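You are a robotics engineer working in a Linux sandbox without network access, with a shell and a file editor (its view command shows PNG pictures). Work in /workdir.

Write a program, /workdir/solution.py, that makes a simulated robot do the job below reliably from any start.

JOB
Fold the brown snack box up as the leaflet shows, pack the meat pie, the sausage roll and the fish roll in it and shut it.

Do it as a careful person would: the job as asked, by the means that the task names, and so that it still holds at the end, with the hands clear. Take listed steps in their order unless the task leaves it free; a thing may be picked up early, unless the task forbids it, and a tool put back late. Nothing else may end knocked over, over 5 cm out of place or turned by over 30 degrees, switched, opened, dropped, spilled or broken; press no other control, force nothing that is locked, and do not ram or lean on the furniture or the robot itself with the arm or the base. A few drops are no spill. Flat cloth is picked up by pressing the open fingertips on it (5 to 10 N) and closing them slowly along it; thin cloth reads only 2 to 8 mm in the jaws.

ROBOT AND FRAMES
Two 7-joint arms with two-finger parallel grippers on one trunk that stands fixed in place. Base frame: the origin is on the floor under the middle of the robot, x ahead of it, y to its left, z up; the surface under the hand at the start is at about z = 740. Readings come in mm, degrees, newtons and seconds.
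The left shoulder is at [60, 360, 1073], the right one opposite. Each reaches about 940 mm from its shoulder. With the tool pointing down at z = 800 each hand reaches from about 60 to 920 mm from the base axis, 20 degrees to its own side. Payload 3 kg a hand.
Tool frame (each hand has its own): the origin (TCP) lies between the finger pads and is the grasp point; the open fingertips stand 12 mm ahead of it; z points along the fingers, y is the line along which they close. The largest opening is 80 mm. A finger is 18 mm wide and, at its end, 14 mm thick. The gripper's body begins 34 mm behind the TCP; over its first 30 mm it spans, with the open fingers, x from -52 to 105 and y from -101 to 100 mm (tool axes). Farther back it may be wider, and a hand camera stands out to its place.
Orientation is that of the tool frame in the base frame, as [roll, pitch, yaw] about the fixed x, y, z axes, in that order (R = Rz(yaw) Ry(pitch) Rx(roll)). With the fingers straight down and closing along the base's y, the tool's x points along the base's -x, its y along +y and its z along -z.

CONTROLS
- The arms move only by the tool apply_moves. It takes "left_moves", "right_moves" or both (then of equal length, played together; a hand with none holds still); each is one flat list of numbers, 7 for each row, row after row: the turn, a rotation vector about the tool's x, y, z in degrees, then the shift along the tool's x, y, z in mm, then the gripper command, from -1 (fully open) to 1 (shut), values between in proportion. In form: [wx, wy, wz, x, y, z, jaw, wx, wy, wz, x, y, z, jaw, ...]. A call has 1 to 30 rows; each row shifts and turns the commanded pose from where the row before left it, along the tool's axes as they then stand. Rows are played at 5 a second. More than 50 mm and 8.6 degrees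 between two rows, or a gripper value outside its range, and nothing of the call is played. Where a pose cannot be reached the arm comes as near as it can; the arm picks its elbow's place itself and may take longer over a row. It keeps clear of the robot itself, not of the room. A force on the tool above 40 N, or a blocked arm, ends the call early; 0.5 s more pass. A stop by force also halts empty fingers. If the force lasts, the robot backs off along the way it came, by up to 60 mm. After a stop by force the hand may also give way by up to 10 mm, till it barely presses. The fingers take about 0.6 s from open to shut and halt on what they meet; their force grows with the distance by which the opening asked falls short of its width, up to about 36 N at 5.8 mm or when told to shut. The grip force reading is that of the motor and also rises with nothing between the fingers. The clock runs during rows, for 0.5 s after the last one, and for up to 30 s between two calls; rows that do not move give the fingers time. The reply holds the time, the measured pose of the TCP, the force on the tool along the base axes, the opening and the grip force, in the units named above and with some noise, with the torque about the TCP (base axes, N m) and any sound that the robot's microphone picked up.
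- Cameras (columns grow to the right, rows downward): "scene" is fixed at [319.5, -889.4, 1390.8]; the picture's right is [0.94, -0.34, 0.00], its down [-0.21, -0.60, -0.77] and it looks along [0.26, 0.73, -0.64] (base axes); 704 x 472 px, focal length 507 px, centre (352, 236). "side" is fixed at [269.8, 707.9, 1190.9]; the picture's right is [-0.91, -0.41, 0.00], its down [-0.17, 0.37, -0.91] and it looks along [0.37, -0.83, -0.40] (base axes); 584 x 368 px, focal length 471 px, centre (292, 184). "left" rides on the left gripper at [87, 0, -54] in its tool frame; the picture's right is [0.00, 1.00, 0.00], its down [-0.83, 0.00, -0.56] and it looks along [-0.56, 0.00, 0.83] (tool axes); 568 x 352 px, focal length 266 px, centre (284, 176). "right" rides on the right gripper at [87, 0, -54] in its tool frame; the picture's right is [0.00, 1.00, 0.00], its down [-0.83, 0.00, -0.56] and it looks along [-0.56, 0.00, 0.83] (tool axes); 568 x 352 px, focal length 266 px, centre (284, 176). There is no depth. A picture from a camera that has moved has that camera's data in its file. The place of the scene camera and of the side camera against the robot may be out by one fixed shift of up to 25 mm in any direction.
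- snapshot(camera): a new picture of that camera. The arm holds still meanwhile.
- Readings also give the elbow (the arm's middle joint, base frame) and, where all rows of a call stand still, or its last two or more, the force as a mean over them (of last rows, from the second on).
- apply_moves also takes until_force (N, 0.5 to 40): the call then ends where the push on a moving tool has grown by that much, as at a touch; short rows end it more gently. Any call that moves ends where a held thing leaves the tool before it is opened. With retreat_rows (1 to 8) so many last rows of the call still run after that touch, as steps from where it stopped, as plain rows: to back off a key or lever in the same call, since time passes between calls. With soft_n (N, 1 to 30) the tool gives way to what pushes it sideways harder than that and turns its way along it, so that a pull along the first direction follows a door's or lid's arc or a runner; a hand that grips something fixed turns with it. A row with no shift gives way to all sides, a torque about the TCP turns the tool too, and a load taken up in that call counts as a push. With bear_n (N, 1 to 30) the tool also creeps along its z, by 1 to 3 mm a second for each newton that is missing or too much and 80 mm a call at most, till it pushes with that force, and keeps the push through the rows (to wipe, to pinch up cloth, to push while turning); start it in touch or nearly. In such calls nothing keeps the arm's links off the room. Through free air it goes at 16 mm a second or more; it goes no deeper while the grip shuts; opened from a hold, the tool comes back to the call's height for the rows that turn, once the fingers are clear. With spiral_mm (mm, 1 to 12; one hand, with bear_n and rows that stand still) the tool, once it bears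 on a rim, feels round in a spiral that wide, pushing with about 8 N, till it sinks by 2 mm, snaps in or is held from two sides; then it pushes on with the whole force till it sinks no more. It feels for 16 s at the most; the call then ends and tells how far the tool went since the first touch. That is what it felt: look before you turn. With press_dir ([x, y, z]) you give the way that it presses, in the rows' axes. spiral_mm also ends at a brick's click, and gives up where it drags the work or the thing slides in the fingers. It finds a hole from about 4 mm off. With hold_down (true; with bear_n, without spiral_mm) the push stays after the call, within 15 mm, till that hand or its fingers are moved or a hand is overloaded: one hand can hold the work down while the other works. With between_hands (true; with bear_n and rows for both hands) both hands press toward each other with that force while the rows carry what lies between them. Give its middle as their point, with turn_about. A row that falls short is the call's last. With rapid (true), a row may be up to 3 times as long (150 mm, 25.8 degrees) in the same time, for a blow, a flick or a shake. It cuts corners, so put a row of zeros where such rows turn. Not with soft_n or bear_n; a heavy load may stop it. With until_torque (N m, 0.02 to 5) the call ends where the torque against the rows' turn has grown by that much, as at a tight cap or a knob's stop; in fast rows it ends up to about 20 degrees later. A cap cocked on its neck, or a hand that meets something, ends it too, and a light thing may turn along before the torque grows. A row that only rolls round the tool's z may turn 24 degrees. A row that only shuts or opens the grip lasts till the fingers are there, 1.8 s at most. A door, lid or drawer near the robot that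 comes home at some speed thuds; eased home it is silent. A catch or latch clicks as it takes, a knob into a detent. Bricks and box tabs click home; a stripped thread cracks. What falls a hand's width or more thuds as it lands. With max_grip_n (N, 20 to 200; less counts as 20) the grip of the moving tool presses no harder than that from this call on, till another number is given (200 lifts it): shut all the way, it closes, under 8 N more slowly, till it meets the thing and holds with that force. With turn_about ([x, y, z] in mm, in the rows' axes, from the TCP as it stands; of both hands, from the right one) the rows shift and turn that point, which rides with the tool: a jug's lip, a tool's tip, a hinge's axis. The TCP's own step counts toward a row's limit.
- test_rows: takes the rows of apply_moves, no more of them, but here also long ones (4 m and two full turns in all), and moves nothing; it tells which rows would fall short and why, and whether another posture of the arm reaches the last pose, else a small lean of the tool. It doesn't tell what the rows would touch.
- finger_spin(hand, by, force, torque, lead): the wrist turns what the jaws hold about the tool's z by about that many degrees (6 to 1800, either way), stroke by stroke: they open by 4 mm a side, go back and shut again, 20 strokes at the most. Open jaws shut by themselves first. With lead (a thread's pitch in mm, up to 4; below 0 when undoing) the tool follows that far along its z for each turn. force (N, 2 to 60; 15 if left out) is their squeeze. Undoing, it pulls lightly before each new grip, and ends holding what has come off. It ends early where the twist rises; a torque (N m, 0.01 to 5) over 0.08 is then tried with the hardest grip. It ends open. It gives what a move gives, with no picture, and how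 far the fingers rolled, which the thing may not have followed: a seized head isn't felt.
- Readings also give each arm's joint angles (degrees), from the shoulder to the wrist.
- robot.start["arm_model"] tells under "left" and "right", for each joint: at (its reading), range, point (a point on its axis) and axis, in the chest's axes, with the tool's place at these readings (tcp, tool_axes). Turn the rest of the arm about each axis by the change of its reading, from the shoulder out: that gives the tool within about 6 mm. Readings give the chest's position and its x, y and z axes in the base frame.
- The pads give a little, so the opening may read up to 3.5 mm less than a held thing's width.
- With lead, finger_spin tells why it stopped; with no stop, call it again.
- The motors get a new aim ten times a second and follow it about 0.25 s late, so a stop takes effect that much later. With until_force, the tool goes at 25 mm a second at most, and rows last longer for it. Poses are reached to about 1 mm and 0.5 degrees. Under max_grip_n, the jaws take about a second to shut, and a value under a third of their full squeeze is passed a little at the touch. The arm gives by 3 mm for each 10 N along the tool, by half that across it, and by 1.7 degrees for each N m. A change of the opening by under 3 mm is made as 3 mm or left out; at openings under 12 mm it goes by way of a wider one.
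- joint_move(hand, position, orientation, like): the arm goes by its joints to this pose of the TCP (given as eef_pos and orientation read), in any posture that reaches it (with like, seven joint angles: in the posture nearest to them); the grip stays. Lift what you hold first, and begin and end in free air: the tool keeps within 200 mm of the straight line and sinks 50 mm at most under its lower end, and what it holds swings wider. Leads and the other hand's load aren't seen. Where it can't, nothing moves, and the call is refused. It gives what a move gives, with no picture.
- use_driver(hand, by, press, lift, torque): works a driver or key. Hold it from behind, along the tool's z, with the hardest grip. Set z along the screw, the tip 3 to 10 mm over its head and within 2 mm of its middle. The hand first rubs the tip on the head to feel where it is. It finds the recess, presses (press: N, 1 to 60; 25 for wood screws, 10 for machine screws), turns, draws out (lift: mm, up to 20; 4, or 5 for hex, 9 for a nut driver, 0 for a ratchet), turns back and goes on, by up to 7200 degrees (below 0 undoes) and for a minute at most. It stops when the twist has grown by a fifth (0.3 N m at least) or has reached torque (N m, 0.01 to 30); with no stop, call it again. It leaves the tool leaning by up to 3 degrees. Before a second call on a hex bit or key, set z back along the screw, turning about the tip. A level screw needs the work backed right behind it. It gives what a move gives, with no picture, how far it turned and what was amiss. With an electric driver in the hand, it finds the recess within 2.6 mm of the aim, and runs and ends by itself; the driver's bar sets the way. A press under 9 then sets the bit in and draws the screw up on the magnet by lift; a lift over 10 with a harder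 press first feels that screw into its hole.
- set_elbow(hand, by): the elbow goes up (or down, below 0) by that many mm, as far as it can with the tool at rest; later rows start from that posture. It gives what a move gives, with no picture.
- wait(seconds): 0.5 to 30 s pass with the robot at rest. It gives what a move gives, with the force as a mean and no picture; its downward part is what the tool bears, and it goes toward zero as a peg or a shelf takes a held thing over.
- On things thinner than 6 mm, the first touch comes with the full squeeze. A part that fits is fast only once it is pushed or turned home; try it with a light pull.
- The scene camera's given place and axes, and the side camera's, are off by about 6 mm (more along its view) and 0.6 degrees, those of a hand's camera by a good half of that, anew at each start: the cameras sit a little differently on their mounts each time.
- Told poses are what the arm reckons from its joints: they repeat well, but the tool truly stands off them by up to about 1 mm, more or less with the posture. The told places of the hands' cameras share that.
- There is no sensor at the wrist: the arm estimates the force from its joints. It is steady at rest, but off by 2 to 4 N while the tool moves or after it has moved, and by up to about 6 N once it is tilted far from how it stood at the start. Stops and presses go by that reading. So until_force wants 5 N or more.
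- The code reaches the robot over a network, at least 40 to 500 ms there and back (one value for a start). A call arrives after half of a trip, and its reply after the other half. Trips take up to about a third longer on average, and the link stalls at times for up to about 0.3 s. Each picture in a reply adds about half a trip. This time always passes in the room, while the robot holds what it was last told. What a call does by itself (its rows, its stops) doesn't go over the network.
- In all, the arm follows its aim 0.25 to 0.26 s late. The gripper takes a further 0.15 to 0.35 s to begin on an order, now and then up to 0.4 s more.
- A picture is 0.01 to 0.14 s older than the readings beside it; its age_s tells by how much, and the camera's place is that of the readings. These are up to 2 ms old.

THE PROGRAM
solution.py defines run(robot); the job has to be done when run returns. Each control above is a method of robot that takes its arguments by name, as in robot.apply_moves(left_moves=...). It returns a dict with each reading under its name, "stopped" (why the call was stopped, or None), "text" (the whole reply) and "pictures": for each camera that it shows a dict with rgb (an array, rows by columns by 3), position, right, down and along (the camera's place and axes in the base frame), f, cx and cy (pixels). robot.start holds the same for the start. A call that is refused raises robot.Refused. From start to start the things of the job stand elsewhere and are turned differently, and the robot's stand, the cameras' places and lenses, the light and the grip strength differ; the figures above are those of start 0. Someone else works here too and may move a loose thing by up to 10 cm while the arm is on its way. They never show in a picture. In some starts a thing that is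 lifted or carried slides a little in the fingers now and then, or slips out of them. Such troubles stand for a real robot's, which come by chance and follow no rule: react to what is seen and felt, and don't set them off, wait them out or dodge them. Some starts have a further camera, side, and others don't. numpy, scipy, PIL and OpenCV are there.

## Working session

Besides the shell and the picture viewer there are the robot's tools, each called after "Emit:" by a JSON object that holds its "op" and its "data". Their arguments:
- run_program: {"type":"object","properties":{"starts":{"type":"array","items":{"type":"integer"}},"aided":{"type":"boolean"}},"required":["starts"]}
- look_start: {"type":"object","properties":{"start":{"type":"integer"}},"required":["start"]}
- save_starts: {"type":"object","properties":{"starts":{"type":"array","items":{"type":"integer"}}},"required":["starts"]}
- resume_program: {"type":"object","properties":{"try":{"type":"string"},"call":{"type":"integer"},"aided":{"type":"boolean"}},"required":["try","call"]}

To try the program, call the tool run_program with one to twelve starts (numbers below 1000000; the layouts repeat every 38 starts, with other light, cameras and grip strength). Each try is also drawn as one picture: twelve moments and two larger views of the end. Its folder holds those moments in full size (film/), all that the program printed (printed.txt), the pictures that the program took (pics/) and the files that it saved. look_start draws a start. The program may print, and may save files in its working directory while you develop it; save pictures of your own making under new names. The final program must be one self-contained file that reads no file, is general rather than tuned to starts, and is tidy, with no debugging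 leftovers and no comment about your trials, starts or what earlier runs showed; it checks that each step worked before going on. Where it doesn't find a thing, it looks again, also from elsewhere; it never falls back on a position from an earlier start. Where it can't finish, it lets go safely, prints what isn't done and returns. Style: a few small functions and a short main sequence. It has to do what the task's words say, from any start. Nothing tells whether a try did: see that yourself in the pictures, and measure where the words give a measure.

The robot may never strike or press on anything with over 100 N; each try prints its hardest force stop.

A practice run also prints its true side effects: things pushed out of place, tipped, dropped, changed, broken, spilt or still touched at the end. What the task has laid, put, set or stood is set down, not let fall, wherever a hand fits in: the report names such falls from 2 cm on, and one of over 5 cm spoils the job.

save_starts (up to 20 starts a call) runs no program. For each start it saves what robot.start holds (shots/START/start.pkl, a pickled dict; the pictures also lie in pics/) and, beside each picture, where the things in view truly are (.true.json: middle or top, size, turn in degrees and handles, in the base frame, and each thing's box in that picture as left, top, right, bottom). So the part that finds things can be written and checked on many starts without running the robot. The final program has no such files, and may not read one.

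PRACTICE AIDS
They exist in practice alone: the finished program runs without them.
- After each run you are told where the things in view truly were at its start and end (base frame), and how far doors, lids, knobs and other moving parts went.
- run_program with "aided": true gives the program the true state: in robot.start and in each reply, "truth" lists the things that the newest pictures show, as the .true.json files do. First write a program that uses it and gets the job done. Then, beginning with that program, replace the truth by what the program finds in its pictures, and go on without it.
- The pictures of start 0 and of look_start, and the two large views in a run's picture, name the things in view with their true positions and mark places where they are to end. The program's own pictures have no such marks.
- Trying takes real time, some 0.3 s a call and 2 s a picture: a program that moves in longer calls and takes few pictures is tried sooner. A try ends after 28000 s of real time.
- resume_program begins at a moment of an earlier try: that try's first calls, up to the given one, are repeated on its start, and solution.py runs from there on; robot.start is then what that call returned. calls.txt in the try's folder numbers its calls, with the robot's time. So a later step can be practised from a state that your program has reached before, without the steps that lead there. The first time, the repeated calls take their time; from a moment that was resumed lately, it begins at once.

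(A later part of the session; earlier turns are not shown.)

```bash
cd /workdir; cat dev/lib2.py
```

```text
def about(w, o, axis, deg, share=1.0):
    R, p, g = w; o = np.array(o, float)
    return rot(axis, deg*share) @ R, o + rot(axis, deg) @ (np.array(p, float)-o), g
def drag(b, h, x, y, th, at=(0, -40), press=3):
    R = tool(0)
    b.go(**{h: [(R, [*at, 60], 80), (R, [*at, 8], 80)]})
    b.go(**{h: (R, [*at, 3.5-press], 80)}, step=0.8); b.log([h], 'pressed')
    b.frame(x, y, th)
    b.go(**{h: (R, [*at, 3.5-press], 80)}, step=5, turn=2); b.log([h], 'dragged')
    lift(b, h)
def sweep2(b, h, E, start, top, dwell=20, floor=10):
    def P(a, bite=10):
        R, p, g = E.on(a, 25, bite); p[2] = max(p[2], floor-3.8); return R, p, g
    R, p, g = P(start); out = E.Q @ [22, 0, 0]
    b.go(**{h: [(R, p+out+[0, 0, 50], 0), (R, p+out, 0)]})
    b.go(**{h: [P(a) for a in list(range(start, 125, 5))+list(range(125, top, 3))+[top]]}, step=5)
    b.still(h, dwell)
    b.log(HANDS); show(b, 'swept', h)
    b.go(**{h: [E.on(a, 25, 10) for a in range(top-8, 70, -8)]+[E.put(35, 90, 25)]}, step=12)
    show(b, 'rest', h)
def tip(b, h, R, x, y, o, axis, deg, share=1.0, z=32):
    b.go(**{h: [(R, [x, y, 85], 36), (R, [x, y, z], 36)]})
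    b.go(**{h: [(R, [x, y, z], 0)]*5})
    w = (R, [x, y, z], 0); n = int(abs(deg)//3)
    way = [about(w, o, axis, deg*k/n, share) for k in range(n+1)]
    b.go(**{h: way+[way[-1]]*15}); b.log(HANDS); show(b, 'tipped', 'scene', h)
    b.go(**{h: way[::-1]+[(R, [x, y, z], 36)]*4+[(R, [x, y, 90], 36)]})
def ear2(b, h, sx, sy, yaw, top=140, dwell=15):
    def P(a, r=40, z=14, off=11):
        c, s_ = cs(a); d = np.array([-sx*s_, sy*c]); n = np.array([sx*c, sy*s_])
        p = np.array([91.5*sx, 93.2*sy]) + r*d + off*n
        return (tool(yaw), [p[0], p[1], z], 0)
    b.go(**{h: [P(0, z=80, off=45), P(0, off=45)]})
    b.go(**{h: [P(a) for a in list(range(-16, top, 8))+[top]]}, step=8)
    b.still(h, dwell); b.log([h]); show(b, 'ear', h)
    b.go(**{h: [P(a) for a in range(top-12, 65, -12)]+[P(65, z=80)]}, step=20)
    show(b, 'rest', h)
def ok(b, left=None, right=None):
    import re
    ways = {h: ([w] if isinstance(w, tuple) else w) for h, w in (('left', left), ('right', right)) if w is not None}
    t = b.robot.test_rows(**b.rows(b.plan(ways, 1e4, 1e4)))['text']
    m = re.findall(r'(other arm|itself|joint|reach)[^;]*?; short by ([\d.]+)', t)
    return 'ok' if 'short' not in t else (m[:2] or t[:200])
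def push(b, h, x, y, th):
    R = tool(0)
    b.go(right=[(R, [165, -76, 60], 80), (R, [165, -76, 5], 80)])
    b.go(right=(R, [165, -76, -1], 80), step=0.8)
    z = b.local(*b.meas(h))[1][2]+0.3
    b.go(right=[(R, [165, -76, z], 80), (R, [153.7, -76, z], 80)], step=6)
    b.frame(x, y, th)
    b.go(right=[(R, [153.7, -76, z], 80), (R, [160, -76, z+5], 80)], step=10)
    lift(b, h, 60)

def swing(b, h, R, p, yaw, g=None, out=20):
    Rw, pw = b.world(R, p); s = 1 if h == 'right' else -1
    az = np.degrees(np.arctan2(s*pw[1]+360, pw[0]-60)); th = np.degrees(np.arctan2(b.F[0][1, 0], b.F[0][0, 0]))
    like = [az-out, 25, out, 115, -10, 70, az-s*(yaw+th)]
    t0 = b.r['clock']
    b.r = b.robot.joint_move(hand=h, position=[float(v) for v in pw], orientation=[float(v) for v in Rot.from_matrix(Rw).as_euler('xyz', degrees=True)], like=[float(v) for v in like])
    b.cmd = {k: b.meas(k) for k in HANDS}
    print(f"swing {h} {b.r['clock']-t0:.1f}s", np.array(b.r[h+'_joint angles']), b.r[h+'_elbow'], b.meas(h)[1]-pw, b.r['text'].split('\n')[0][:150])

def ear3(b, h, sx, sy, yaw, a0=-16, top=143, r=41, z=29):
    o = (91.5*sx, 93.2*sy, 0)
    def P(a, g, z=z): return tool(yaw+sx*sy*(a*0.88+4)), about((tool(yaw), [o[0], o[1]+sy*r, z], g), o, 'z', a*sx*sy)[1], g
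    b.go(**{h: [P(a0, 40, 85), P(a0, 40)]})
    b.go(**{h: [P(a0, 0)]*4+[P(a, 0) for a in np.linspace(a0, top, 21)[1:]]})
    b.still(h, 15); b.log(HANDS); show(b, 'ear', h, 'scene')
    b.go(**{h: [P(a, 0) for a in np.linspace(top, 85, 9)[1:]]+[P(85, 24)]*3+[P(85, 24, 85)]})
    show(b, 'rest', h, 'scene')

def side(yaw, y, z, lean, g=0, corner=9, x=0):
    """closed fingers, long axis along X; (y, z) is the tip corner on the -y (corner=9) or +y (corner=-9) side; lean>0: top toward +y"""
    R = rot('x', -lean); return R @ tool(yaw), np.array([x, y, z]) + R @ [0, corner, 0], g

def fork(yaw, y, z, lean, g, x=0):
    """long axis along Y; (y, z) is the middle of the -y finger's tip; lean>0: top toward +y"""
    R = rot('x', -lean); return R @ tool(yaw), np.array([x, y, z]) + R @ [0, g/2+7, 0], g

def jaws(yaw, y, z, lean, g, x=0):
    """long axis along Y; (y, z) is the inner tip corner of the +y finger; lean>0: top toward +y"""
    R = rot('x', -lean); return R @ tool(yaw), np.array([x, y, z]) + R @ [0, -g/2, 0], g
def chain(al, ph, d, n=0):
    """point on the inner wall, d from its hinge, n off its outer face"""
    h3 = min(ph, max(ph/2, 80)) if ph < 160 else ph/2
    p = np.array([96.5, 1.35]) + 53*np.array(cs(al)) + 6.8*np.array(cs(al+ph-h3)) + d*np.array(cs(al+ph))
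    return p + n*np.array(cs(al+ph-90))

def hold(b, h, R, x, y, press=9, g=0):
    d = 9*abs(R[2, 0]) + (14+g/2)*abs(R[2, 1])
    b.go(**{h: [(R, [x, y, 70], g), (R, [x, y, 20+d], g), (R, [x, y, 10+d], g), (R, [x, y, 6+d], g)] + [(R, [x, y, z+d], g) for z in np.arange(5, 4.4-press, -0.8)]})

def hold(b, h, R, x, y, press=9, g=0):
    d = 9*abs(R[2, 0]) + (14+g/2)*abs(R[2, 1])
    b.go(**{h: [(R, [x, y, 70], g), (R, [x, y, 30+d], g), (R, [x, y, 15+d], g)]}); b.log([h], 'above')
    b.go(**{h: [(R, [x, y, z+d], g) for z in (11, 8, 6)]}); b.log([h], 'near')
    b.go(**{h: [(R, [x, y, z+d], g) for z in np.arange(5, 4.4-press, -0.8)]}); b.log([h], 'held')

def hold(b, h, R, x, y, press=9, g=0):
    d = 9*abs(R[2, 0]) + (14+g/2)*abs(R[2, 1])
    b.go(**{h: [(R, [x, y, 70], g), (R, [x, y, 30+d], g), (R, [x, y, 15+d], g)]+[(R, [x, y, z+d], g) for z in (10, 7)]+[(R, [x, y, z+d], g) for z in np.arange(5, 4.4-press, -0.8)]}); b.log([h], 'held')
def sync(b, h, dz=30):
    lift(b, h, dz); b.cmd[h] = b.meas(h)

def jawpath(p, q, yaw=0, dg=4, dl=4, dp=4):
    p, q = np.array(p, float), np.array(q, float); d = np.abs(q-p)
    n = int(np.ceil(max(d[3]/dg, d[2]/dl, np.hypot(d[0], d[1])/dp, 1)))
    if d[3] > 0: n = max(1, int(d[3]//3.2)) if d[3]/n < 3.2 else n
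    return [jaws(yaw, *(p+(q-p)*k/n)) for k in range(1, n+1)]

def brief(b, tag, h='left', names=('front wall', 'wall top', 'inner wall', 'right side', 'left side', 'right front ear'), cams=('side', 'left')):
    look(b, *cams); B = b.T['brown snack box']; T = b.T
    print(tag, ' '.join(f"{''.join(w[0] for w in k.split())}={T[k]['now']:.0f}" for k in names if k in T), B['centre'], B['tilt'], 'L', np.array(b.r['left_force']), 'R', np.array(b.r['right_force']), b.r[h+'_opening'], b.r[h+'_finger_force'])
def crease_top(b):
    swing(b, 'left', tool(-90), [35, 156, 100], -90)
    swing(b, 'right', tool(90), [-94, -62, 120], 90)
    hold(b, 'left', tool(-90), 35, 157, press=6)
    tip(b, 'right', tool(90), -93.5, -62, (0, 149.5, 1.35), 'x', -45, 0.25, z=35)
    lift(b, 'left'); refresh(b); show(b, 'creased')
def far_side(b):
    RP = tool(180, ry=20)
    swing(b, 'right', RP, [108, -75, 100], 180)
    b.go(left=(tool(-90), [-94.5, 70, 100], 36))
    hold(b, 'right', RP, 108, -75, press=4)
    tip(b, 'left', tool(-90), -94.5, 70, (91.5, 0, 1.35), 'y', 44, 0.55, z=38)
    lift(b, 'right'); refresh(b); show(b, 'creased')
    RH = tool(0, rx=-12)
    b.go(left=(RH, [-25, 35, 100], 0), right=Edge(91.5, -35, 0, 180, 53.2).put(80, 80, 25))
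    hold(b, 'left', RH, -25, 35, press=8)
    sweep2(b, 'right', Edge(91.5, -35, 0, 180, 53.2), 15, 158)
    lift(b, 'left', 100); refresh(b)
def ears(b):
    swing(b, 'left', tool(-90), [0, 185, 140], -90)
    b.go(right=(tool(90), [100, -140, 100], 40))
    hold(b, 'left', tool(-90), 0, 185, press=7)
    for sx in (1, -1): ear3(b, 'right', sx, -1, 90, top=156, r=45, z=25)
    lift(b, 'left', 100); refresh(b)
    b.go(right=[(tool(90), [0, -180, 100], 0)])
    hold(b, 'right', tool(90), 0, -180, press=7)
    for sx in (1, -1): ear3(b, 'left', sx, 1, -90, top=156, r=45, z=25)
    lift(b, 'right', 100); refresh(b); show(b, 'end')

def low(R, g=0): return 9*abs(R[2, 0]) + (14+g/2)*abs(R[2, 1])
def hover(R, x, y): return [(R, [x, y, z+low(R)], 0) for z in (70, 30, 15, 10, 7)]
def down(R, x, y, press=6): return [(R, [x, y, z+low(R)], 0) for z in [5.6, 4.8, 4, 3.2, 2.4]+list(np.linspace(2.4, 3.5-press, 4)[1:])]
def up(R, x, y): return [(R, [x, y, z+low(R)], 0) for z in (2, 7)]
def ear4(b, h, o, H, sx, sy, yaw, a0=-16, top=156, r=45, z=25):
    c = (91.5*sx, 93.2*sy, 0)
    def P(a, g, z=z): return tool(yaw+sx*sy*(a*0.88+4)), about((tool(yaw), [c[0]+2*sx, c[1]+sy*r, z], g), c, 'z', a*sx*sy)[1], g
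    b.go(**{h: [P(a0, 40, 85), P(a0, 40), P(a0, 0), P(a0, 0)]})
    b.go(**{o: down(*H)})
    b.go(**{h: [P(a, 0) for a in np.linspace(a0, top, 21)[1:]]+[P(top, 0)]*15+[P(a, 0) for a in np.linspace(top, 85, 9)[1:]]})
    b.go(**{h: [P(85, 24), P(85, 24), P(85, 24, 85)], o: up(*H)})
def ears(b):
    H = (tool(-90), 0, 185)
    swing(b, 'left', tool(-90), [0, 185, 140], -90)
    b.go(right=(tool(90), [100, -140, 100], 40), left=hover(*H))
    for sx in (1, -1): ear4(b, 'right', 'left', H, sx, -1, 90)
    lift(b, 'left', 100); refresh(b)
    H = (tool(90), 0, -180)
    b.go(right=[(tool(90), [0, -180, 100], 0)]+hover(*H))
    for sx in (1, -1): ear4(b, 'left', 'right', H, sx, 1, -90)
    lift(b, 'right', 100); refresh(b); show(b, 'end')

def tilt(b, h, R, p, o, H, press, c, axis, deg, share):
    x, y, z = p
    b.go(**{h: [(R, p-50*R[:, 2], 36), (R, p, 36), (R, p, 0), (R, p, 0)]})
    b.go(**{o: down(*H, press)})
    n = int(abs(deg)//3); way = [about((R, p, 0), c, axis, deg*k/n, share) for k in range(n+1)]
    b.go(**{h: way[1:]+[way[-1]]*15}); b.log(HANDS); show(b, 'tipped', 'scene', h)
    k = n*2//5
    b.go(**{h: way[:k:-1]+[way[k]]*3+way[k::-1]+[(R, p, 36), (R, p, 36), (R, p-55*R[:, 2], 36)], o: [b.pose(o)]*(n-k)+up(*H)+[(H[0], [H[1], H[2], 40], 0)]})
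def crease_top(b):
    H = (tool(-90), 35, 157); R = tool(90, rx=20)
    swing(b, 'left', H[0], [35, 157, 100], -90)
    swing(b, 'right', R, [-94, -85, 110], 90)
    b.go(left=hover(*H))
    tilt(b, 'right', R, np.array([-93.5, -58, 35]), 'left', H, 5, (0, 149.5, 1.35), 'x', -48, 0.7)
    lift(b, 'left'); refresh(b); show(b, 'creased')
def far_side(b):
    H = (tool(180, ry=20), 108, -75)
    swing(b, 'right', H[0], [108, -75, 100], 180)
    b.go(left=(tool(-90, ry=-4), [-97, 70, 100], 36), right=hover(*H))
    tilt(b, 'left', tool(-90, ry=-4), np.array([-94, 70, 38]), 'right', H, 4, (91.5, 0, 1.35), 'y', 44, 0.65)
    lift(b, 'right'); refresh(b); show(b, 'creased')
    RH = tool(0, rx=-12)
    b.go(left=(RH, [-25, 35, 100], 0), right=Edge(91.5, -35, 0, 180, 53.2).put(80, 80, 25))
    hold(b, 'left', RH, -25, 35, press=8)
    sweep2(b, 'right', Edge(91.5, -35, 0, 180, 53.2), 15, 158)
    lift(b, 'left', 100); refresh(b)
def ears(b):
    H = (tool(90), 0, -180)
    swing(b, 'left', tool(-90), [60, 150, 140], -90)
    b.go(right=[(tool(90), [0, -180, 100], 0)]+hover(*H))
    for sx in (1, -1): ear4(b, 'left', 'right', H, sx, 1, -90)
    lift(b, 'right', 100); refresh(b); show(b, 'front')
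    H = (tool(-90, rx=-10), 0, 134)
    b.go(right=(tool(90), [100, -140, 100], 40), left=[(H[0], [0, 140, 100], 0)]+hover(*H))
    for sx in (1, -1): ear4(b, 'right', 'left', H, sx, -1, 90)
    lift(b, 'left', 100); refresh(b); show(b, 'end')

swing0 = swing
def swing(b, h, R, p, yaw, **kw):
    R0, p0 = b.pose(h)
    if p0[2] < 139: b.go(**{h: (R0, [p0[0], p0[1], 140])})
    swing0(b, h, R, [p[0], p[1], max(p[2], 140)], yaw, **kw)

import re
def go2(s, left=None, right=None, step=40, turn=8, tag='', **kw):
    ways = {h: ([w] if isinstance(w, tuple) else w) for h, w in (('left', left), ('right', right)) if w is not None}
    plan = s.plan(ways, step, turn); meant = {h: (*s.cmd[h], s.open[h]) for h in HANDS}; stops = 0
    while plan:
        chunk, plan = plan[:30], plan[30:]
        s.r = s.robot.apply_moves(**s.rows(chunk), **kw); t = s.r['text']
        for h in chunk[-1]: s.cmd[h] = chunk[-1][h][:2]; s.open[h] = chunk[-1][h][2]
        bad = s.r['stopped'] or 'hand out of reach' in t or 'now the measured' in t or 'bear_n' in kw
        if bad or s.verbose or 'heard' in t or 'click' in t: s.log(HANDS if bad else ways, tag)
        if bad:
            s.cmd = {h: s.meas(h) for h in HANDS}; stops += 1
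            if 'held thing left' in t and stops < 5:
                k = int(re.search(r'stopped in row (\d+)', t).group(1))
                plan = [{**meant, **c} for c in chunk[k-1:]+plan]; continue
            if s.strict: raise SystemExit
            break
    return s.r
Bot.go = go2

LN = ('back wall', 'lid', 'lid flap', 'right lid wing', 'left lid wing')
def lb(b, tag, h='right', cams=('scene', 'side')): brief(b, tag, h, LN, cams)
def lidpt(al, s, m=0): c, sn = cs(al); return np.array([-96.6-s*c+m*sn, 1.35+s*sn+m*c])
def back_up(b):
    G = (tool(0), np.array([0, 93.1, 17.]), 0); E = Edge(0, -96.6, -90, 90, 280.4)
    R, p, g = E.on(7, 30, 20)
    b.go(left=[(tool(0), [0, 93.1, 90], 36), (tool(0), G[1], 36), G, G], right=[(R, p+[0, -35, 90], 0), (R, p+[0, -35, 3], 0)])
    b.go(left=[about(G, (0, 97.85, 0), 'x', -a) for a in (2, 4, 6, 7.5, 7.5)]); lb(b, 'tilted')
    b.go(right=(R, p, 0), step=8)
    b.go(left=[about(G, (0, 97.85, 0), 'x', -a) for a in (6, 4, 2, 0)]+[(G[0], G[1]-[0, 0, z], 0) for z in (1, 2, 3, 4, 5)]); lb(b, 'down')
    for lo, hi in ((7, 15), (15, 25), (25, 50), (50, 92)):
        b.go(right=[E.on(a, 30, 20) for a in np.linspace(lo, hi, int((hi-lo)/2.5)+1)[1:]]); lb(b, f'a{hi}')
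    b.still('right', 10)
    b.go(right=[E.on(a, 30, 20) for a in range(88, 38, -5)]); lb(b, 'rest')
def flap(b, a0=50):
    def G(al, ph, g=0, up=0):
        y, z = lidpt(al, 236) + (24+up)*np.array([-cs(al+ph)[0], cs(al+ph)[1]])
        return tool(0, rx=90-al-ph), np.array([0, y, z]), g
    R, p = b.pose('right')
    b.go(right=[(R, p+[0, -20, 70], 80), G(a0, 0, 80, 60), G(a0, 0, 80), G(a0, 0), G(a0, 0)]); lb(b, 'gripped')
    for lo, hi in ((0, .25), (.25, .6), (.6, 1)):
        b.go(right=[G(a0-(a0-8)*t, 122*t) for t in np.arange(lo, hi+.001, .025)[1:]]); lb(b, f't{hi}')
    b.still('right', 12)
    b.go(right=[G(8, ph) for ph in range(115, 70, -8)]+[G(8, 75, 50)]*3); lb(b, 'open')
    b.go(right=[G(8, 75, 50, 60), (tool(0), [0, -330, 220], 50)]); lb(b, 'rest')
def lb(b, tag, h='right', cams=('scene', 'side')):
    b.T = {k: v for k, v in b.T.items() if k == 'brown snack box'}; look(b, *cams); T = b.T
    loc = lambda k: np.round(b.F[0].T @ (np.array(T[k]['centre'])-b.F[1])).astype(int)
    print(tag, ' '.join(f"{''.join(w[0] for w in k.split())}={T[k]['now']:.0f}" + (str(loc(k)[1:]) if k in LN[:3] else '') for k in LN+('right back ear', 'left back ear') if k in T), loc('brown snack box'), T['brown snack box']['tilt'], 'L', np.round(b.r['left_force']), 'R', np.round(b.r['right_force']))
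GS = (tool(-90, rx=-12), np.array([-91.5, 50, 32.]), 0)
def grip_side(b):
    R, p, _ = GS
    swing(b, 'left', R, p+[0, 20, 100], -90)
< truncated lines 261-321 >
...let_side(b):
    R, p, _ = GS
    b.go(left=[GS, (R, p, 30), (R, p, 30), (R, p-70*R[:, 2], 30)])
def lid_fold(b, E, RH, hx, hy, ry, top=170, press=8, a0=36, o='left', h='right'):
    s = -96.6-hy; d = low(RH)
    def H(al): y, z = lidpt(al, s, 1.35); return RH, np.array([hx, y, z+d+1]), 0
    def P(a):
        R, p, g = E.on(a, 25, 10); p[2] = max(p[2], 6.2); return R, p, g
    R, p, g = P(15); out = E.Q @ [25, 0, 0]
    swing(b, h, tool(ry[1]), p+out+[0, 0, 170], ry[1]); swing(b, o, RH, H(a0)[1]+[0, 0, 60], ry[0])
    b.go(**{o: [H(a) for a in np.linspace(a0, 9, 10)]})
    b.go(**{h: [(E.put(0, 0, 12)[0], p+out+[0, 0, 60], 0), (R, p+out+[0, 0, 15], 0), (R, p+out/2, 0), (R, p, 0)]})
    b.go(**{o: [H(a) for a in np.linspace(9, 1, 9)[1:]]+[(RH, [hx, hy, z+d], 0) for z in np.arange(5, 4.4-press, -0.8)]}); lb(b, 'pressed')
    b.go(**{h: [P(a) for a in list(range(15, 125, 5))+list(range(125, top, 3))+[top]]}, step=5)
    b.still(h, 15); b.log(HANDS); lb(b, 'swept', cams=('scene', 'side', h))
    b.go(**{h: [E.on(a, 25, 10) for a in range(top-8, 80, -8)]+[E.put(30, 70, 20), E.put(70, 70, 15)]}, step=25)
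    b.go(**{o: [H(a) for a in (0, 2, 6, 12, 20, 28, a0)]+[(RH, H(a0)[1]+[0, 0, 70], 0)]}); lb(b, 'rest')
def jm(b, h, R, p, like):
    R0, p0 = b.pose(h)
    if p0[2] < 139: b.go(**{h: (R0, [p0[0], p0[1], 140])})
    Rw, pw = b.world(R, p); t0 = b.r['clock']
    b.r = b.robot.joint_move(hand=h, position=[float(v) for v in pw], orientation=[float(v) for v in Rot.from_matrix(Rw).as_euler('xyz', degrees=True)], like=[float(v) for v in like])
    b.cmd = {k: b.meas(k) for k in HANDS}
    print(f"jm {h} {b.r['clock']-t0:.1f}s", np.array(b.r[h+'_joint angles']), b.r[h+'_elbow'])
def lid_fold(b, E, RH, hx, hy, ry, top=170, press=8, a0=36, o='left', h='right', like=None):
    s = -96.6-hy; d = low(RH)
    def H(al): y, z = lidpt(al, s, 1.35); return RH, np.array([hx, y, z+d+1]), 0
    def P(a):
        R, p, g = E.on(a, 25, 10); p[2] = max(p[2], 6.2); return R, p, g
    R, p, g = P(15); out = E.Q @ [25, 0, 0]
    if like: swing(b, o, RH, [20, -20, 220], ry[0]); lift(b, h, 80); jm(b, h, tool(ry[1]), [-100,-300,230], like); b.go(**{h:[(tool(ry[1]), p+out+[-15, 0, 130], 0), (E.put(0, 0, 12)[0], p+out+[-15, 0, 60], 0)]}); lb(b,'jm'); b.go(**{o:(RH, H(a0)[1]+[0, 0, 60], 0)})
    else: swing(b, h, tool(ry[1]), p+out+[0, 0, 170], ry[1])
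    if not like: swing(b, o, RH, H(a0)[1]+[0, 0, 60], ry[0])
    b.go(**{o: [H(a) for a in np.linspace(a0, 9, 10)]})
    b.go(**{h: [(E.put(0, 0, 12)[0], p+out+[0, 0, 60], 0), (R, p+out+[0, 0, 15], 0), (R, p+out/2, 0), (R, p, 0)]})
    b.go(**{o: [H(a) for a in np.linspace(9, 1, 9)[1:]]+[(RH, [hx, hy, z+d], 0) for z in np.arange(5, 4.4-press, -0.8)]}); lb(b, 'pressed'); print(b.r[h+'_joint angles'])
    b.go(**{h: [P(a) for a in list(range(15, 125, 5))+list(range(125, top, 3))+[top]]}, step=5)
    b.still(h, 15); b.log(HANDS); lb(b, 'swept', cams=('scene', 'side', h)); print(b.r[h+'_joint angles'])
    b.go(**{h: [E.on(a, 25, 10) for a in range(top-8, 80, -8)]+[E.put(30, 70, 20), E.put(70, 70, 15)]}, step=25)
    b.go(**{o: [H(a) for a in (0, 2, 6, 12, 20, 28, a0)]+[(RH, H(a0)[1]+[0, 0, 70], 0)]}); lb(b, 'rest')
def lid_fold(b, E, RH, hx, hy, ry, top=170, press=8, a0=36, o='left', h='right', leans=(25, 25), dy=0, like=None):
    s = -96.6-hy; d = low(RH); J = lambda t: print(t, np.round(b.r[h+'_joint angles']), np.round(b.r[o+'_joint angles']))
    def H(al): y, z = lidpt(al, s, 1.35); return RH, np.array([hx, y, z+d+1]), 0
    def P(a):
        R, p, g = E.on(a, np.interp(a, [60, 150], leans), 10); p[2] = max(p[2], 6.2); p[1] += np.interp(a, [30, 90], [0, dy]); return R, p, g
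    R, p, g = P(15); out = E.Q @ [20, 0, 0]
    swing(b, o, RH, [hx, -20, 220], ry[0]); (jm(b, h, tool(ry[1]), p+[0, 0, 220], like) if like else swing(b, h, tool(ry[1]), p+[0, 0, 220], ry[1]))
    b.go(**{h: [(tool(ry[1]), p+out+[0, 0, 130], 0), (R, p+out+[0, 0, 15], 0)]}); J('out')
    b.go(**{o: [(RH, H(a0)[1]+[0, 0, 60], 0)]+[H(a) for a in np.linspace(a0, 9, 10)]})
    b.go(**{h: [(R, p+out/2, 0), (R, p, 0)]})
    b.go(**{o: [H(a) for a in np.linspace(9, 1, 9)[1:]]+[(RH, [hx, hy, z+d], 0) for z in np.arange(5, 4.4-press, -0.8)]}); lb(b, 'pressed'); J('')
    for lo, hi in ((15, 90), (90, top)):
        b.go(**{h: [P(a) for a in np.linspace(lo, hi, 21)[1:]]}, step=5); J(hi)
    b.still(h, 15); b.log(HANDS); lb(b, 'swept', cams=('scene', 'side', h)); J('')
    b.go(**{h: [P(a) for a in range(top-8, 80, -8)]+[E.put(30, 70, 10), E.put(70, 100, 0)]}, step=25)
    b.go(**{o: [H(a) for a in (0, 2, 6, 12, 20, 28, a0)]+[(RH, H(a0)[1]+[0, 0, 70], 0)]}); lb(b, 'rest'); J('')
def lidface(a4, a5, s, m=0):
    """point on the lid's outer face (m further out), s from its hinge"""
    c, sn = cs(a4); C, S = cs(a4+a5)
    return np.array([-96.6-53*c - s*C - (1.35+m)*S, 1.35+53*sn + s*S - (1.35+m)*C])
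def close(b, sx=1, s=150):
    R = tool(-90, rx=-35); p = np.array([91.5*sx, 58, 34.])
    swing(b, 'left', tool(-90, rx=-12), [p[0], 100, 180], -90)
    b.go(left=[(R, p-60*R[:, 2], 30), (R, p, 30), (R, p, 0), (R, p, 0)]+[(R, p-[0, 0, z], 0) for z in (1, 2, 3)])
    E = Edge(0, -96.6, -90, -90, 236)
    def P(a): return E.on(a, np.interp(a, [25, 70], [55, 20]), 30)
    R1, p1, g = P(17)
    swing(b, 'right', tool(-90, rx=30), p1+[0, -60, 150], -90)
    b.go(right=[(R1, p1+[0, -60, 40], 0), (R1, p1+[0, -50, 0], 0), P(17)])
    b.go(right=[P(a) for a in np.linspace(17, 90, 25)[1:]]); lb(b, 'up', cams=('scene', 'side', 'right'))
    def Q(a5, s=s, m=0): y, z = lidface(90, a5, s, m); return side(-90, y, z, -20, corner=-9)
    b.go(right=[Q(a) for a in np.linspace(0, 40, 14)]); lb(b, '40', cams=('scene', 'side', 'right'))
    b.go(left=[(R, p, 0), (R, p, 24), (R, p, 24), (R, p-50*R[:, 2], 24), (R, p-50*R[:, 2]+[0, 120, 30], 24)]); lb(b, 'free', cams=('scene', 'side', 'right', 'left'))
    for lo, hi in ((40, 65), (65, 73), (73, 79), (79, 85), (85, 91)):
        b.go(right=[Q(a) for a in np.linspace(lo, hi, int((hi-lo)/1.5)+1)[1:]]); lb(b, str(hi), cams=('scene', 'side', 'left'))
    b.still('right', 15)
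    b.go(right=[Q(91, m=m) for m in (3, 6, 10, 20, 40, 80, 120)]); lb(b, 'off', cams=('scene', 'side', 'left'))
    b.still('right', 25); lb(b, 'later', cams=('scene', 'side', 'left'))
def pack(b):
    look(b, 'scene', 'side')
    b.go(left=(b.pose('left')[0], [0, 150, 200], 80))
    for n, slot, ys in (('fish roll', (0, -57), 0), ('meat pie', (-32, 18), 90), ('sausage roll', (42, 18), 90)):
        for k, z in enumerate((140, 45, 45, 45)):
            t = b.T[n]; c = b.F[0].T @ (np.array(t['centre'])-b.F[1]); yaw = (t['yaw']+90-ys) % 180-90+ys
            w = t['size'][1]; R = tool(yaw); p = np.array([c[0], c[1], 6])
            if k == 0: swing(b, 'left', tool(yaw), [c[0], c[1], 140], yaw)
            else: b.go(left=(R, [c[0], c[1], z], 80))
            look(b, 'left')
        g = w-2.5; S = lambda s: print(n, s, b.r['left_opening'], b.r['left_finger_force'], np.array(b.r['left_force']))
        b.go(left=[(R, p+[0, 0, 37], w+18), (R, p, w+18), (R, p, w+18)], until_force=6)
        b.go(left=(R, p, g)); S('shut')
        b.go(left=[(R, p+[0, 0, z], g) for z in (3, 8, 16, 30, 45, 62)]); S('up')
        R2 = tool(ys); q = np.array([*slot, 68.])
        b.go(left=(R2, q, g), step=20, turn=5); S('over'); look(b, 'left'); print(b.F[0].T @ (np.array(b.T[n]['centre'])-b.F[1]), b.T[n]['yaw'], b.T[n]['tilt'])
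        b.go(left=[(R2, [*slot, z], g) for z in (55, 40, 28, 18, 13, 11)]); S('down')
        b.go(left=[(R2, [*slot, 11], w+7)]*2+[(R2, [*slot, 100], w+7)], step=20); look(b, 'left'); print(b.F[0].T @ (np.array(b.T[n]['centre'])-b.F[1]), b.T[n]['yaw'])
def close(b, sx=1, s=150):
    R = tool(-90, rx=-35); p = np.array([91.5*sx, 58, 34.])
    swing(b, 'left', tool(-90, rx=-12), [p[0], 100, 180], -90)
    b.go(left=[(R, p-60*R[:, 2], 24), (R, p, 24), (R, p, 0), (R, p, 0)]+[(R, p-[0, 0, z], 0) for z in (1, 2, 3)])
    E = Edge(0, -96.6, -90, -90, 236)
    def P(a): return E.on(a, np.interp(a, [25, 70], [55, 20]), 30)
    R1, p1, g = P(17)
    swing(b, 'right', tool(-90, rx=30), p1+[0, -60, 150], -90)
    b.go(right=[(R1, p1+[0, -60, 40], 0), (R1, p1+[0, -50, 0], 0), P(17)])
    b.go(right=[P(a) for a in np.linspace(17, 90, 25)[1:]]); lb(b, 'up', cams=('scene', 'side', 'right'))
    def Q(a5, s=s, m=0): y, z = lidface(90, a5, s, m); return side(-90, y, z, -20, corner=-9)
    b.go(right=[Q(a) for a in np.linspace(0, 28, 10)]); lb(b, '28', cams=('scene', 'side', 'right'))
    b.go(left=[(R, p, 0), (R, p, 24), (R, p, 24), (R, p-50*R[:, 2], 24), (R, p-50*R[:, 2]+[0, 150, 30], 24)]); lb(b, 'free', cams=('scene', 'side', 'right', 'left'))
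    for lo, hi in ((28, 50), (50, 65), (65, 73), (73, 79), (79, 85), (85, 91)):
        b.go(right=[Q(a) for a in np.linspace(lo, hi, int((hi-lo)/1.5)+1)[1:]]); lb(b, str(hi), cams=('scene', 'side', 'left'))
    b.still('right', 15)
    b.go(right=[Q(91, m=m) for m in (3, 6, 10, 20, 40, 80, 120)]); lb(b, 'off', cams=('scene', 'side', 'left'))
    b.still('right', 25); lb(b, 'later', cams=('scene', 'side', 'left'))
def lid_fold(b, E, RH, hx, hy, ry, top=170, press=12, a0=36, o='left', h='right', like=None):
    s = -96.6-hy; d = low(RH)
    def H(al): y, z = lidpt(al, s, 1.35); return RH, np.array([hx, y, z+d+1]), 0
    def P(a):
        R, p, g = E.on(a, 25, 10); p[2] = max(p[2], 6.2); return R, p, g
    R, p, g = P(15); out = E.Q @ [20, 0, 0]
    swing(b, o, RH, [hx, -20, 220], ry[0]); (jm(b, h, tool(ry[1]), p+[0, 0, 220], like) if like else swing(b, h, tool(ry[1]), p+[0, 0, 220], ry[1]))
    b.go(**{h: [(tool(ry[1]), p+out+[0, 0, 130], 0), (R, p+out+[0, 0, 15], 0)]})
    b.go(**{o: [(RH, H(a0)[1]+[0, 0, 60], 0)]+[H(a) for a in np.linspace(a0, 9, 10)]})
    b.go(**{h: [(R, p+out/2, 0), (R, p, 0)]})
    b.go(**{o: [H(a) for a in np.linspace(9, 1, 9)[1:]]+[(RH, [hx, hy, z+d], 0) for z in np.arange(5, 4.4-press, -0.8)]})
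    b.go(**{h: [P(a) for a in np.linspace(15, top, int((top-15)/4))[1:]]}, step=5)
    b.still(h, 15); lb(b, 'swept', cams=('scene', 'side', h))
    b.go(**{h: [P(a) for a in range(top-8, int(top/2)-5, -8)]+[E.put(40, 70, 10), E.put(70, 100, 0), (E.put(70, 100, 0)[0], E.put(70, 100, 0)[1]+[0, -110, 90], 0)]}, step=25)
    b.go(**{o: [H(a) for a in (0, 2, 6, 12, 20, 28, a0)]+[(RH, H(a0)[1]+[0, 0, 70], 0)]}); lb(b, 'rest')
def pack(b):
    look(b, 'scene', 'side')
    for n, slot, ys, sq in (('fish roll', (0, -57), 0, 3), ('meat pie', (-32, 18), 90, 7), ('sausage roll', (42, 18), 90, 3)):
        for k, z in enumerate((140, 45, 45, 45)):
            t = b.T[n]; c = b.F[0].T @ (np.array(t['centre'])-b.F[1]); yaw = (t['yaw']+90-ys) % 180-90+ys
            w = t['size'][1]; R = tool(yaw); p = np.array([c[0], c[1], 6])
            if k == 0: swing(b, 'left', tool(yaw), [c[0], c[1], 140], yaw)
            else: b.go(left=(R, [c[0], c[1], z], 80))
            look(b, 'left')
        g = w-sq; S = lambda s: print(n, s, b.r['left_opening'], b.r['left_finger_force'], np.array(b.r['left_force']))
        b.go(left=[(R, p+[0, 0, 37], w+18), (R, p, w+18), (R, p, w+18)], until_force=6)
        b.go(left=(R, p, g)); S('shut')
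        b.go(left=[(R, p+[0, 0, z], g) for z in (3, 8, 16, 30, 45, 62)]); S('up')
        R2 = tool(ys); q = np.array([*slot, 68.])
        b.go(left=(R2, q, g), step=20, turn=5); S('over')
        b.go(left=[(R2, [*slot, z], g) for z in (55, 40, 28, 18, 13, 11)]); S('down')
        b.go(left=[(R2, [*slot, 11], w+7)]*2+[(R2, [*slot, 100], w+7)], step=20); look(b, 'left'); print(b.F[0].T @ (np.array(b.T[n]['centre'])-b.F[1]), b.T[n]['yaw'])
def flappt(a5, ph, d=25, m=0):
    c, sn = cs(a5); C, S = cs(a5+ph)
    return np.array([-96.2+183*sn+d*S-(1.35+m)*C, 54.35+183*c+d*C+(1.35+m)*S])
def close(b):
    C3 = ('scene', 'side', 'left')
    R = tool(-90, rx=-38); p = np.array([91.5, 55, 38.])
    swing(b, 'left', tool(-90, rx=-12), [p[0], 100, 160], -90)
    E = Edge(0, -96.6, -90, 90, 236)
    def P(a): return E.on(a, np.interp(a, [25, 70], [55, 35]), 18)
    R1, p1, g = P(17)
    b.go(left=[(R, p-60*R[:, 2], 24), (R, p, 24), (R, p, 0), (R, p, 0)]+[(R, p-[0, 0, z], 0) for z in (1, 2, 3)], right=[(R1, p1+[0, -60, 60], 0), (R1, p1+[0, -50, 0], 0), P(17)])
    b.go(right=[P(a) for a in np.linspace(17, 90, 22)[1:]]); lb(b, 'up')
    def Q(a5, m=0): y, z = lidface(90, a5, np.interp(a5, [0, 42, 60], [165, 90, 55]), m); return side(90, y, z, -np.interp(a5, [0, 30], [38, 28]), corner=-9)
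    b.go(right=[Q(a) for a in np.linspace(0, 42, 15)]); lb(b, '42')
    def F(a5, ph, m=0, d=25): return side(-90, *flappt(a5, ph, d, m), 22)
    b.go(left=[(R, p, 0), (R, p, 24), (R, p, 24), (R, p-35*R[:, 2], 24), (R, p-35*R[:, 2]+[0, 90, 20], 0), (F(60, 58)[0], [0, 160, 140], 0)]); lb(b, 'free')
    b.go(right=[Q(a) for a in np.linspace(42, 60, 9)[1:]]+[Q(60)]*5); lb(b, '60', cams=C3)
    b.go(left=[F(60, 58, 25), F(60, 58, 8), F(60, 58, 2), F(60, 66), F(60, 75)]); lb(b, 'touch', cams=C3)
    S = lambda y, z: side(90, y, z, -28, corner=-9)
    b.go(right=[Q(60, 6), S(-112, 64), S(-112, 42), S(-103, 42), S(-98, 42)]); lb(b, 'stop', cams=C3)
    for way in (((61, 83), (63, 90), (65, 96), (68, 102)), ((70, 104), (72, 105), (74, 106), (76, 106)), ((78, 105), (80, 104))):
        b.go(left=[F(*w) for w in way], step=4); lb(b, str(way[-1]), cams=C3)
    b.go(left=[F(80, 104, m) for m in (3, 6, 10, 16)]); lb(b, 'let', cams=C3)
    T = lambda y, z: side(-90, y, z, 22, corner=-9)
    b.go(left=[T(120, 115), T(75, 112)]+[T(75, z) for z in np.arange(100, 60, -5)]+[T(75, z) for z in np.arange(60, 51, -1.5)]); lb(b, 'pressed', cams=C3)
    b.still('left', 18)
    b.go(left=[T(75, 58), T(75, 70), T(100, 150)]); lb(b, 'off', cams=C3)
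    b.go(right=[S(-104, 42), S(-130, 50), S(-200, 150)]); lb(b, 'clear', cams=C3)
    b.robot.wait(seconds=15); lb(b, 'later', cams=C3)
def close2(b):
    C3 = ('scene', 'side', 'left')
    def F(a5, ph, m=0, d=25): return side(-90, *flappt(a5, ph, d, m), 22)
    def V(a5, out=0, up=0, g=60):
        e = 90-a5; lam = e+np.degrees(np.arcsin((12.35*cs(e)[0]+1.35+0.9*cs(e)[1])/g))
        R = rot('x', lam); return R @ tool(0), np.array([0, -97-out, 42+up]) + R @ [0, g/2, 0], g
    R, p = b.pose('right')
    b.go(right=[(R, p+[0, -20, 25], 0), V(57, 25, 45), V(57, 12, 8), V(58, 4, 0), V(60), V(60)]); lb(b, 'vee', cams=C3)
    for way in (((61, 83, 25), (62, 90, 27), (64, 96, 29), (66, 102, 30)), ((68, 104, 30), (70, 105, 30), (72, 105, 30), (74, 105, 30), (76, 105, 30)), ((78, 103, 26), (80, 100, 21), (82, 97, 15))):
        b.go(left=[F(a, ph, 0, d) for a, ph, d in way], right=[V(a) for a, ph, d in way], step=4); lb(b, str(way[-1]), cams=C3)
    b.go(left=[F(82, 97, m, 15) for m in (2, 4, 8, 16)]+[side(-90, 150, 90, 22)]); lb(b, 'let', cams=C3)
    b.go(right=[V(a) for a in np.arange(83, 95, 1.)]); lb(b, 'pressed', cams=C3)
    b.still('right', 18)
    b.go(right=[V(90), V(86), V(82, 3), V(80, 15, 10), V(80, 40, 100)]); lb(b, 'off', cams=C3)
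    b.robot.wait(seconds=15); lb(b, 'later', cams=C3)
```

```bash
cd /workdir; sed -n 255,325p dev/lib2.py; for f in 17 19 20 21 30 31 32; do echo "--- e$f"; cat dev/e$f.py; done
```

```text
    loc = lambda k: np.round(b.F[0].T @ (np.array(T[k]['centre'])-b.F[1])).astype(int)
    print(tag, ' '.join(f"{''.join(w[0] for w in k.split())}={T[k]['now']:.0f}" + (str(loc(k)[1:]) if k in LN[:3] else '') for k in LN+('right back ear', 'left back ear') if k in T), loc('brown snack box'), T['brown snack box']['tilt'], 'L', np.round(b.r['left_force']), 'R', np.round(b.r['right_force']))
GS = (tool(-90, rx=-12), np.array([-91.5, 50, 32.]), 0)
def grip_side(b):
    R, p, _ = GS
    swing(b, 'left', R, p+[0, 20, 100], -90)
    b.go(left=[(R, p-55*R[:, 2], 30), (R, p, 30), GS, GS])
def side_down(b, d=5): b.go(left=[(GS[0], GS[1]-[0, 0, z], 0) for z in np.arange(1, d+.1)])
def ear_sweep(b, sx, top=170):
    def P(a, z=36):
        c, s_ = cs(a); q = np.array([91.5*sx, -93.2]) + 46*np.array([-sx*s_, -c]) + 1.35*np.array([sx*c, -s_]) - [14*sx, 9]
        return tool(90, rx=12), np.array([q[0], q[1], z]), 0
    b.go(right=[P(62, 90), P(62)]+[P(a) for a in np.linspace(62, top, 15)[1:]]+[P(top)]*15); lb(b, 'swept', cams=('scene', 'side', 'right'))
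    b.go(right=[P(a) for a in np.linspace(top, 86, 7)[1:]]+[P(86, 90)]); lb(b, 'rest', cams=('scene', 'side', 'right'))
def back_up(b):
    G = GS; E = Edge(0, -96.6, -90, 90, 280.4)
    R, p, g = E.on(7, 30, 20)
    b.go(right=[(R, p+[0, -35, 90], 0), (R, p+[0, -35, 3], 0)])
    b.go(left=[about(G, (0, 97.85, 0), 'x', -a) for a in (0, 2, 4, 6, 8, 8)]); lb(b, 'tilted')
    b.go(right=(R, p, 0), step=8)
    b.go(left=[about(G, (0, 97.85, 0), 'x', -a) for a in (6, 4, 2, 0)]); side_down(b, 6); lb(b, 'down')
    for lo, hi in ((7, 15), (15, 25), (25, 50), (50, 92)):
        b.go(right=[E.on(a, 30, 20) for a in np.linspace(lo, hi, int((hi-lo)/2.5)+1)[1:]]); lb(b, f'a{hi}')
    b.still('right', 10)
    b.go(right=[E.on(a, 30, 20) for a in range(88, 38, -5)]); lb(b, 'rest')
def shift_box(b, x, y, th):
    b.go(left=(GS[0], GS[1]+[0, 0, 1.5], 0)); b.frame(x, y, th)
    b.go(left=[(GS[0], GS[1]+[0, 0, 1.5], 0), GS], step=15, turn=3)
def back_up(b):
    G = GS; E = Edge(0, -96.6, -90, -90, 280.4)
    def P(a): return E.on(a, np.interp(a, [25, 70], [55, 20]), 22)
    R, p, g = P(9)
    swing(b, 'right', tool(-90, rx=30), p+[0, -35, 110], -90)
    b.go(right=[(R, p+[0, -35, 60], 0), (R, p+[0, -35, 3], 0)])
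    b.go(left=[about(G, (0, 97.85, 0), 'x', -a) for a in (0, 2, 4, 6, 8, 8)]); lb(b, 'tilted')
    b.go(right=(R, p, 0), step=8)
    b.go(left=[about(G, (0, 97.85, 0), 'x', -a) for a in (6, 4, 2, 0)]); side_down(b, 6)
    for lo, hi in ((9, 25), (25, 50), (50, 93)):
        b.go(right=[P(a) for a in np.linspace(lo, hi, int((hi-lo)/2.5)+1)[1:]]); lb(b, f'a{hi}')
    b.still('right', 10)
    R, p, g = P(60)
    b.go(right=[P(a) for a in range(88, 59, -5)]+[(R, p+[0, -90, 0], 0), (R, p+[0, -90, 70], 0)]); lb(b, 'rest')
def flap(b, a0=50):
    def G(al, ph, g=0, up=0):
        y, z = lidpt(al, 236) + (24+up)*np.array([-cs(al+ph)[0], cs(al+ph)[1]])
        return tool(0, rx=90-al-ph), np.array([0, y, z]), g
    b.go(right=[G(a0, 0, 80, 70), G(a0, 0, 80), G(a0, 0), G(a0, 0)]); lb(b, 'gripped')
    for lo, hi in ((0, .25), (.25, .6), (.6, 1)):
        b.go(right=[G(a0-(a0-6)*t, 115*t) for t in np.arange(lo, hi+.001, .025)[1:]]); lb(b, f't{hi}')
    b.still('right', 12)
    b.go(right=[G(6+(115-ph)/3, ph) for ph in range(107, 66, -8)]+[G(22, 67, 50)]*3); lb(b, 'open')
    b.go(right=[G(22, 67, 50, 90)]); lb(b, 'rest')
def lid_fold(b, E, RH, hx, hy, ry, top=170, press=8, a0=36):
    s = -96.6-hy; d = low(RH)
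    def H(al): y, z = lidpt(al, s, 1.35); return RH, np.array([hx, y, z+d+1]), 0
    def P(a):
        R, p, g = E.on(a, 25, 10); p[2] = max(p[2], 6.2); return R, p, g
    R, p, g = P(15); out = E.Q @ [25, 0, 0]
    swing(b, 'left', RH, H(a0)[1]+[0, 0, 60], ry[0]); swing(b, 'right', tool(ry[1]), p+out+[0, 0, 170], ry[1])
    b.go(left=[H(a) for a in np.linspace(a0, 9, 10)]); lb(b, 'hover')
    b.go(right=[(E.put(0, 0, 12)[0], p+out+[0, 0, 60], 0), (R, p+out+[0, 0, 15], 0), (R, p+out/2, 0), (R, p, 0)])
    b.go(left=[H(a) for a in np.linspace(9, 1, 9)[1:]]+[(RH, [hx, hy, z+d], 0) for z in np.arange(5, 4.4-press, -0.8)]); lb(b, 'pressed')
    b.go(right=[P(a) for a in list(range(15, 125, 5))+list(range(125, top, 3))+[top]], step=5)
    b.still('right', 15); lb(b, 'swept', cams=('scene', 'side', 'right'))
    b.go(right=[E.on(a, 25, 10) for a in range(top-8, 80, -8)]+[E.put(30, 80, 15), E.put(70, 160, 0)], step=25)
    b.go(left=[H(a) for a in (0, 2, 6, 12, 20, 28, a0)]+[(RH, H(a0)[1]+[0, 0, 70], 0)]); lb(b, 'rest')
def let_side(b):
    R, p, _ = GS
    b.go(left=[GS, (R, p, 30), (R, p, 30), (R, p-70*R[:, 2], 30)])
def lid_fold(b, E, RH, hx, hy, ry, top=170, press=8, a0=36, o='left', h='right'):
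    s = -96.6-hy; d = low(RH)
--- e17
def chain(al, ph, d, n=0):
    return np.array([96.5, 1.35]) + 53*np.array(cs(al)) + d*np.array(cs(al+ph)) + n*np.array(cs(al+ph-90))
def roll(b):
    b.go(left=[fork(0, 235, 80, 6, 0)], right=(tool(90, rx=10), [0, -230, 100], 0))
    hold(b, 'right', tool(90, rx=10), 0, -230, press=8)
    def P(ph):
        lean = 6
        y, z = chain(0, ph, 59.5, 1.35); b_ = np.interp(ph, [0, 20, 70, 100], [5, 12, 12, 16])
        y, z = np.array([y, z]) - b_*np.array(cs(max(ph, 90-lean)))
        R = rot('x', -lean); return R @ tool(0), np.array([0, y, max(z, 6)]) + R @ [0, 14, 0], 0
    R, p, g = P(8)
    b.go(left=[(R, p+[0, 14, 30], 0), (R, p+[0, 14, 5], 0), (R, p+[0, 10, 0], 0)])
    for lo, hi in ((8, 40), (40, 100), (100, 153)):
        b.go(left=[P(a) for a in range(lo, hi, 4)], step=5); brief(b, f'b{hi}')
    b.still('left', 15)
    b.go(left=[P(a) for a in range(145, 80, -10)]+[fork(0, 175, 85, 0, 0)], step=12); brief(b, 'rest')
    def G(al, ph, g=0, up=0):
        y, z = chain(al, ph, 50); R = rot('x', (al+ph-90)*0.55)
        return R @ tool(0), np.array([0, y, z]) + R @ [0, 0, up-8], g
    H = (tool(90, rx=10), 0, -230)
    b.go(left=[G(0, 85, 40, 50), G(0, 85, 40), G(0, 85), G(0, 85)], right=up(*H)); b.go(right=down(*H, 7))
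    b.go(left=[G(88*t, 85-30*t) for t in np.linspace(0, 1, 25)[1:]]); b.still('left', 15); brief(b, 'up')
    b.go(left=[G(88-38*t, 55+25*t) for t in np.linspace(0, 1, 9)[1:]]+[G(50, 80, 30)]*3+[G(50, 80, 30, 45)]); brief(b, 'rest'); refresh(b)
    b.go(left=[jaws(0, 150, 100, 15, 80), jaws(0, 150, 60, 20, 80), jaws(0, 142, 39, 20, 80)])
    last = (142, 39, 20, 80)
    for p in ((96, 42, 25, 80), (97, 42, 42, 80), (97, 42, 42, 48), (97, 41, 25, 44), (97, 39, 12, 40), (97, 32, 0, 33), (97, 26, 0, 26), (97, 22, 0, 18), (98, 20, 0, 11), (98, 20, 0, 7)):
        b.go(left=jawpath(last, p), step=8); brief(b, str(p)); last = p
    b.still('left', 5, op=0); brief(b, 'shut')
    b.still('left', 4, op=30); brief(b, 'open'); lift(b, 'left', 80)
    lift(b, 'right', 100); refresh(b); show(b, 'end')
def run(robot):
    b = Bot(robot); refresh(b)
    crease_top(b); far_side(b); ears(b); roll(b)
--- e19
def roll2(b):
    sync(b, 'right', 10); hold(b, 'right', tool(90, rx=10), 0, -230, press=7)
    b.go(left=[jaws(0, 150, 100, 15, 80), jaws(0, 150, 60, 20, 80), jaws(0, 142, 39, 20, 80)])
    last = (142, 39, 20, 80)
    for p in ((96, 42, 25, 80), (97, 42, 42, 80), (97, 42, 42, 48), (97, 39, 12, 40), (97, 32, 0, 36), (97, 13, 0, 36), (97, 13, 0, 26), (97.5, 14, 0, 18), (98, 15, 0, 11), (98, 15, 0, 7)):
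        b.go(left=jawpath(last, p), step=8); last = p
        if p[1] < 35: brief(b, str(p), cams=('left','side'))
    b.still('left', 5, op=0); brief(b, 'shut')
    b.still('left', 4, op=30); brief(b, 'open'); lift(b, 'left', 80)
    lift(b, 'right', 100); refresh(b); show(b, 'end')
def run(robot):
    b = Bot(robot); refresh(b)
    roll2(b)
--- e20
def run(robot):
    b = Bot(robot); refresh(b); b.verbose = False
    sync(b, 'right', 10); hold(b, 'right', tool(90, rx=10), 0, -230, press=5)
    b.cmd['left'] = b.meas('left'); b.open['left'] = 30
    for k in range(3):
        w = lambda z, lean, g: jaws(0, 98, z, lean, 12)[:2]+(g,)
        b.go(left=[w(13, 0, 34)]*2)
        b.go(left=[w(13, 0, 0)]*5); brief(b, f'shut{k}', cams=('left',)); b.log(['left'])
        b.go(left=[w(13, 0, 0)]*10); brief(b, f'wait{k}', cams=('left',))
    b.still('left', 4, op=30); brief(b, 'open'); lift(b, 'left', 80)
    lift(b, 'right', 100); refresh(b); show(b, 'end')
--- e21
def run(robot):
    b = Bot(robot); refresh(b)
    grip_side(b); shift_box(b, 560, -10, 0); side_down(b, 3)
    ear_sweep(b, 1); ear_sweep(b, -1)
    back_up(b); flap(b)
--- e30
def run(robot):
    b = Bot(robot); b.frame(500.2, -29.8, 0)
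    b.go(right=(tool(180), [166, -400, 200], 0)); lift(b, 'left', 90); refresh(b)
    lid_fold(b, Edge(0, -332.6, -90, 90, 44), tool(-90, rx=-12), 0, -220, (-90, 90), top=103, press=9); refresh(b)
    b.go(left=(tool(-90), [0, 50, 220], 0))
    pack(b); refresh(b)
--- e31
def run(robot):
    b = Bot(robot); b.frame(500.2, -28, 0)
    close2(b)
--- e32
def run(robot):
    b = Bot(robot); b.frame(0, 0, 0); out = []
    def snap():
        for c in HANDS:
            r = robot.snapshot(camera=c); out.append((c, r['pictures'][c], b.meas(c), r.get('truth')))
        print(b.r['clock'], b.r['left_joint angles'], b.r['right_joint angles'])
    print(robot.snapshot(camera='left').keys())
    b.go(left=(tool(0), [410, 230, 380], 80), right=(tool(0), [410, -230, 380], 80), step=48); snap()
    b.go(left=(tool(-90), [570, 130, 250], 80), right=(tool(90), [570, -380, 250], 80), step=48, turn=8.5); snap()
    b.go(left=(tool(-90), [570, 130, 250], 0), right=(tool(90), [570, -380, 250], 0)); b.still('left', 3); b.still('right', 3)
    print('grip', b.r['left_finger_force'], b.r['right_finger_force'], b.r['left_opening'])
    pickle.dump(out, open('views.pkl', 'wb'))
```

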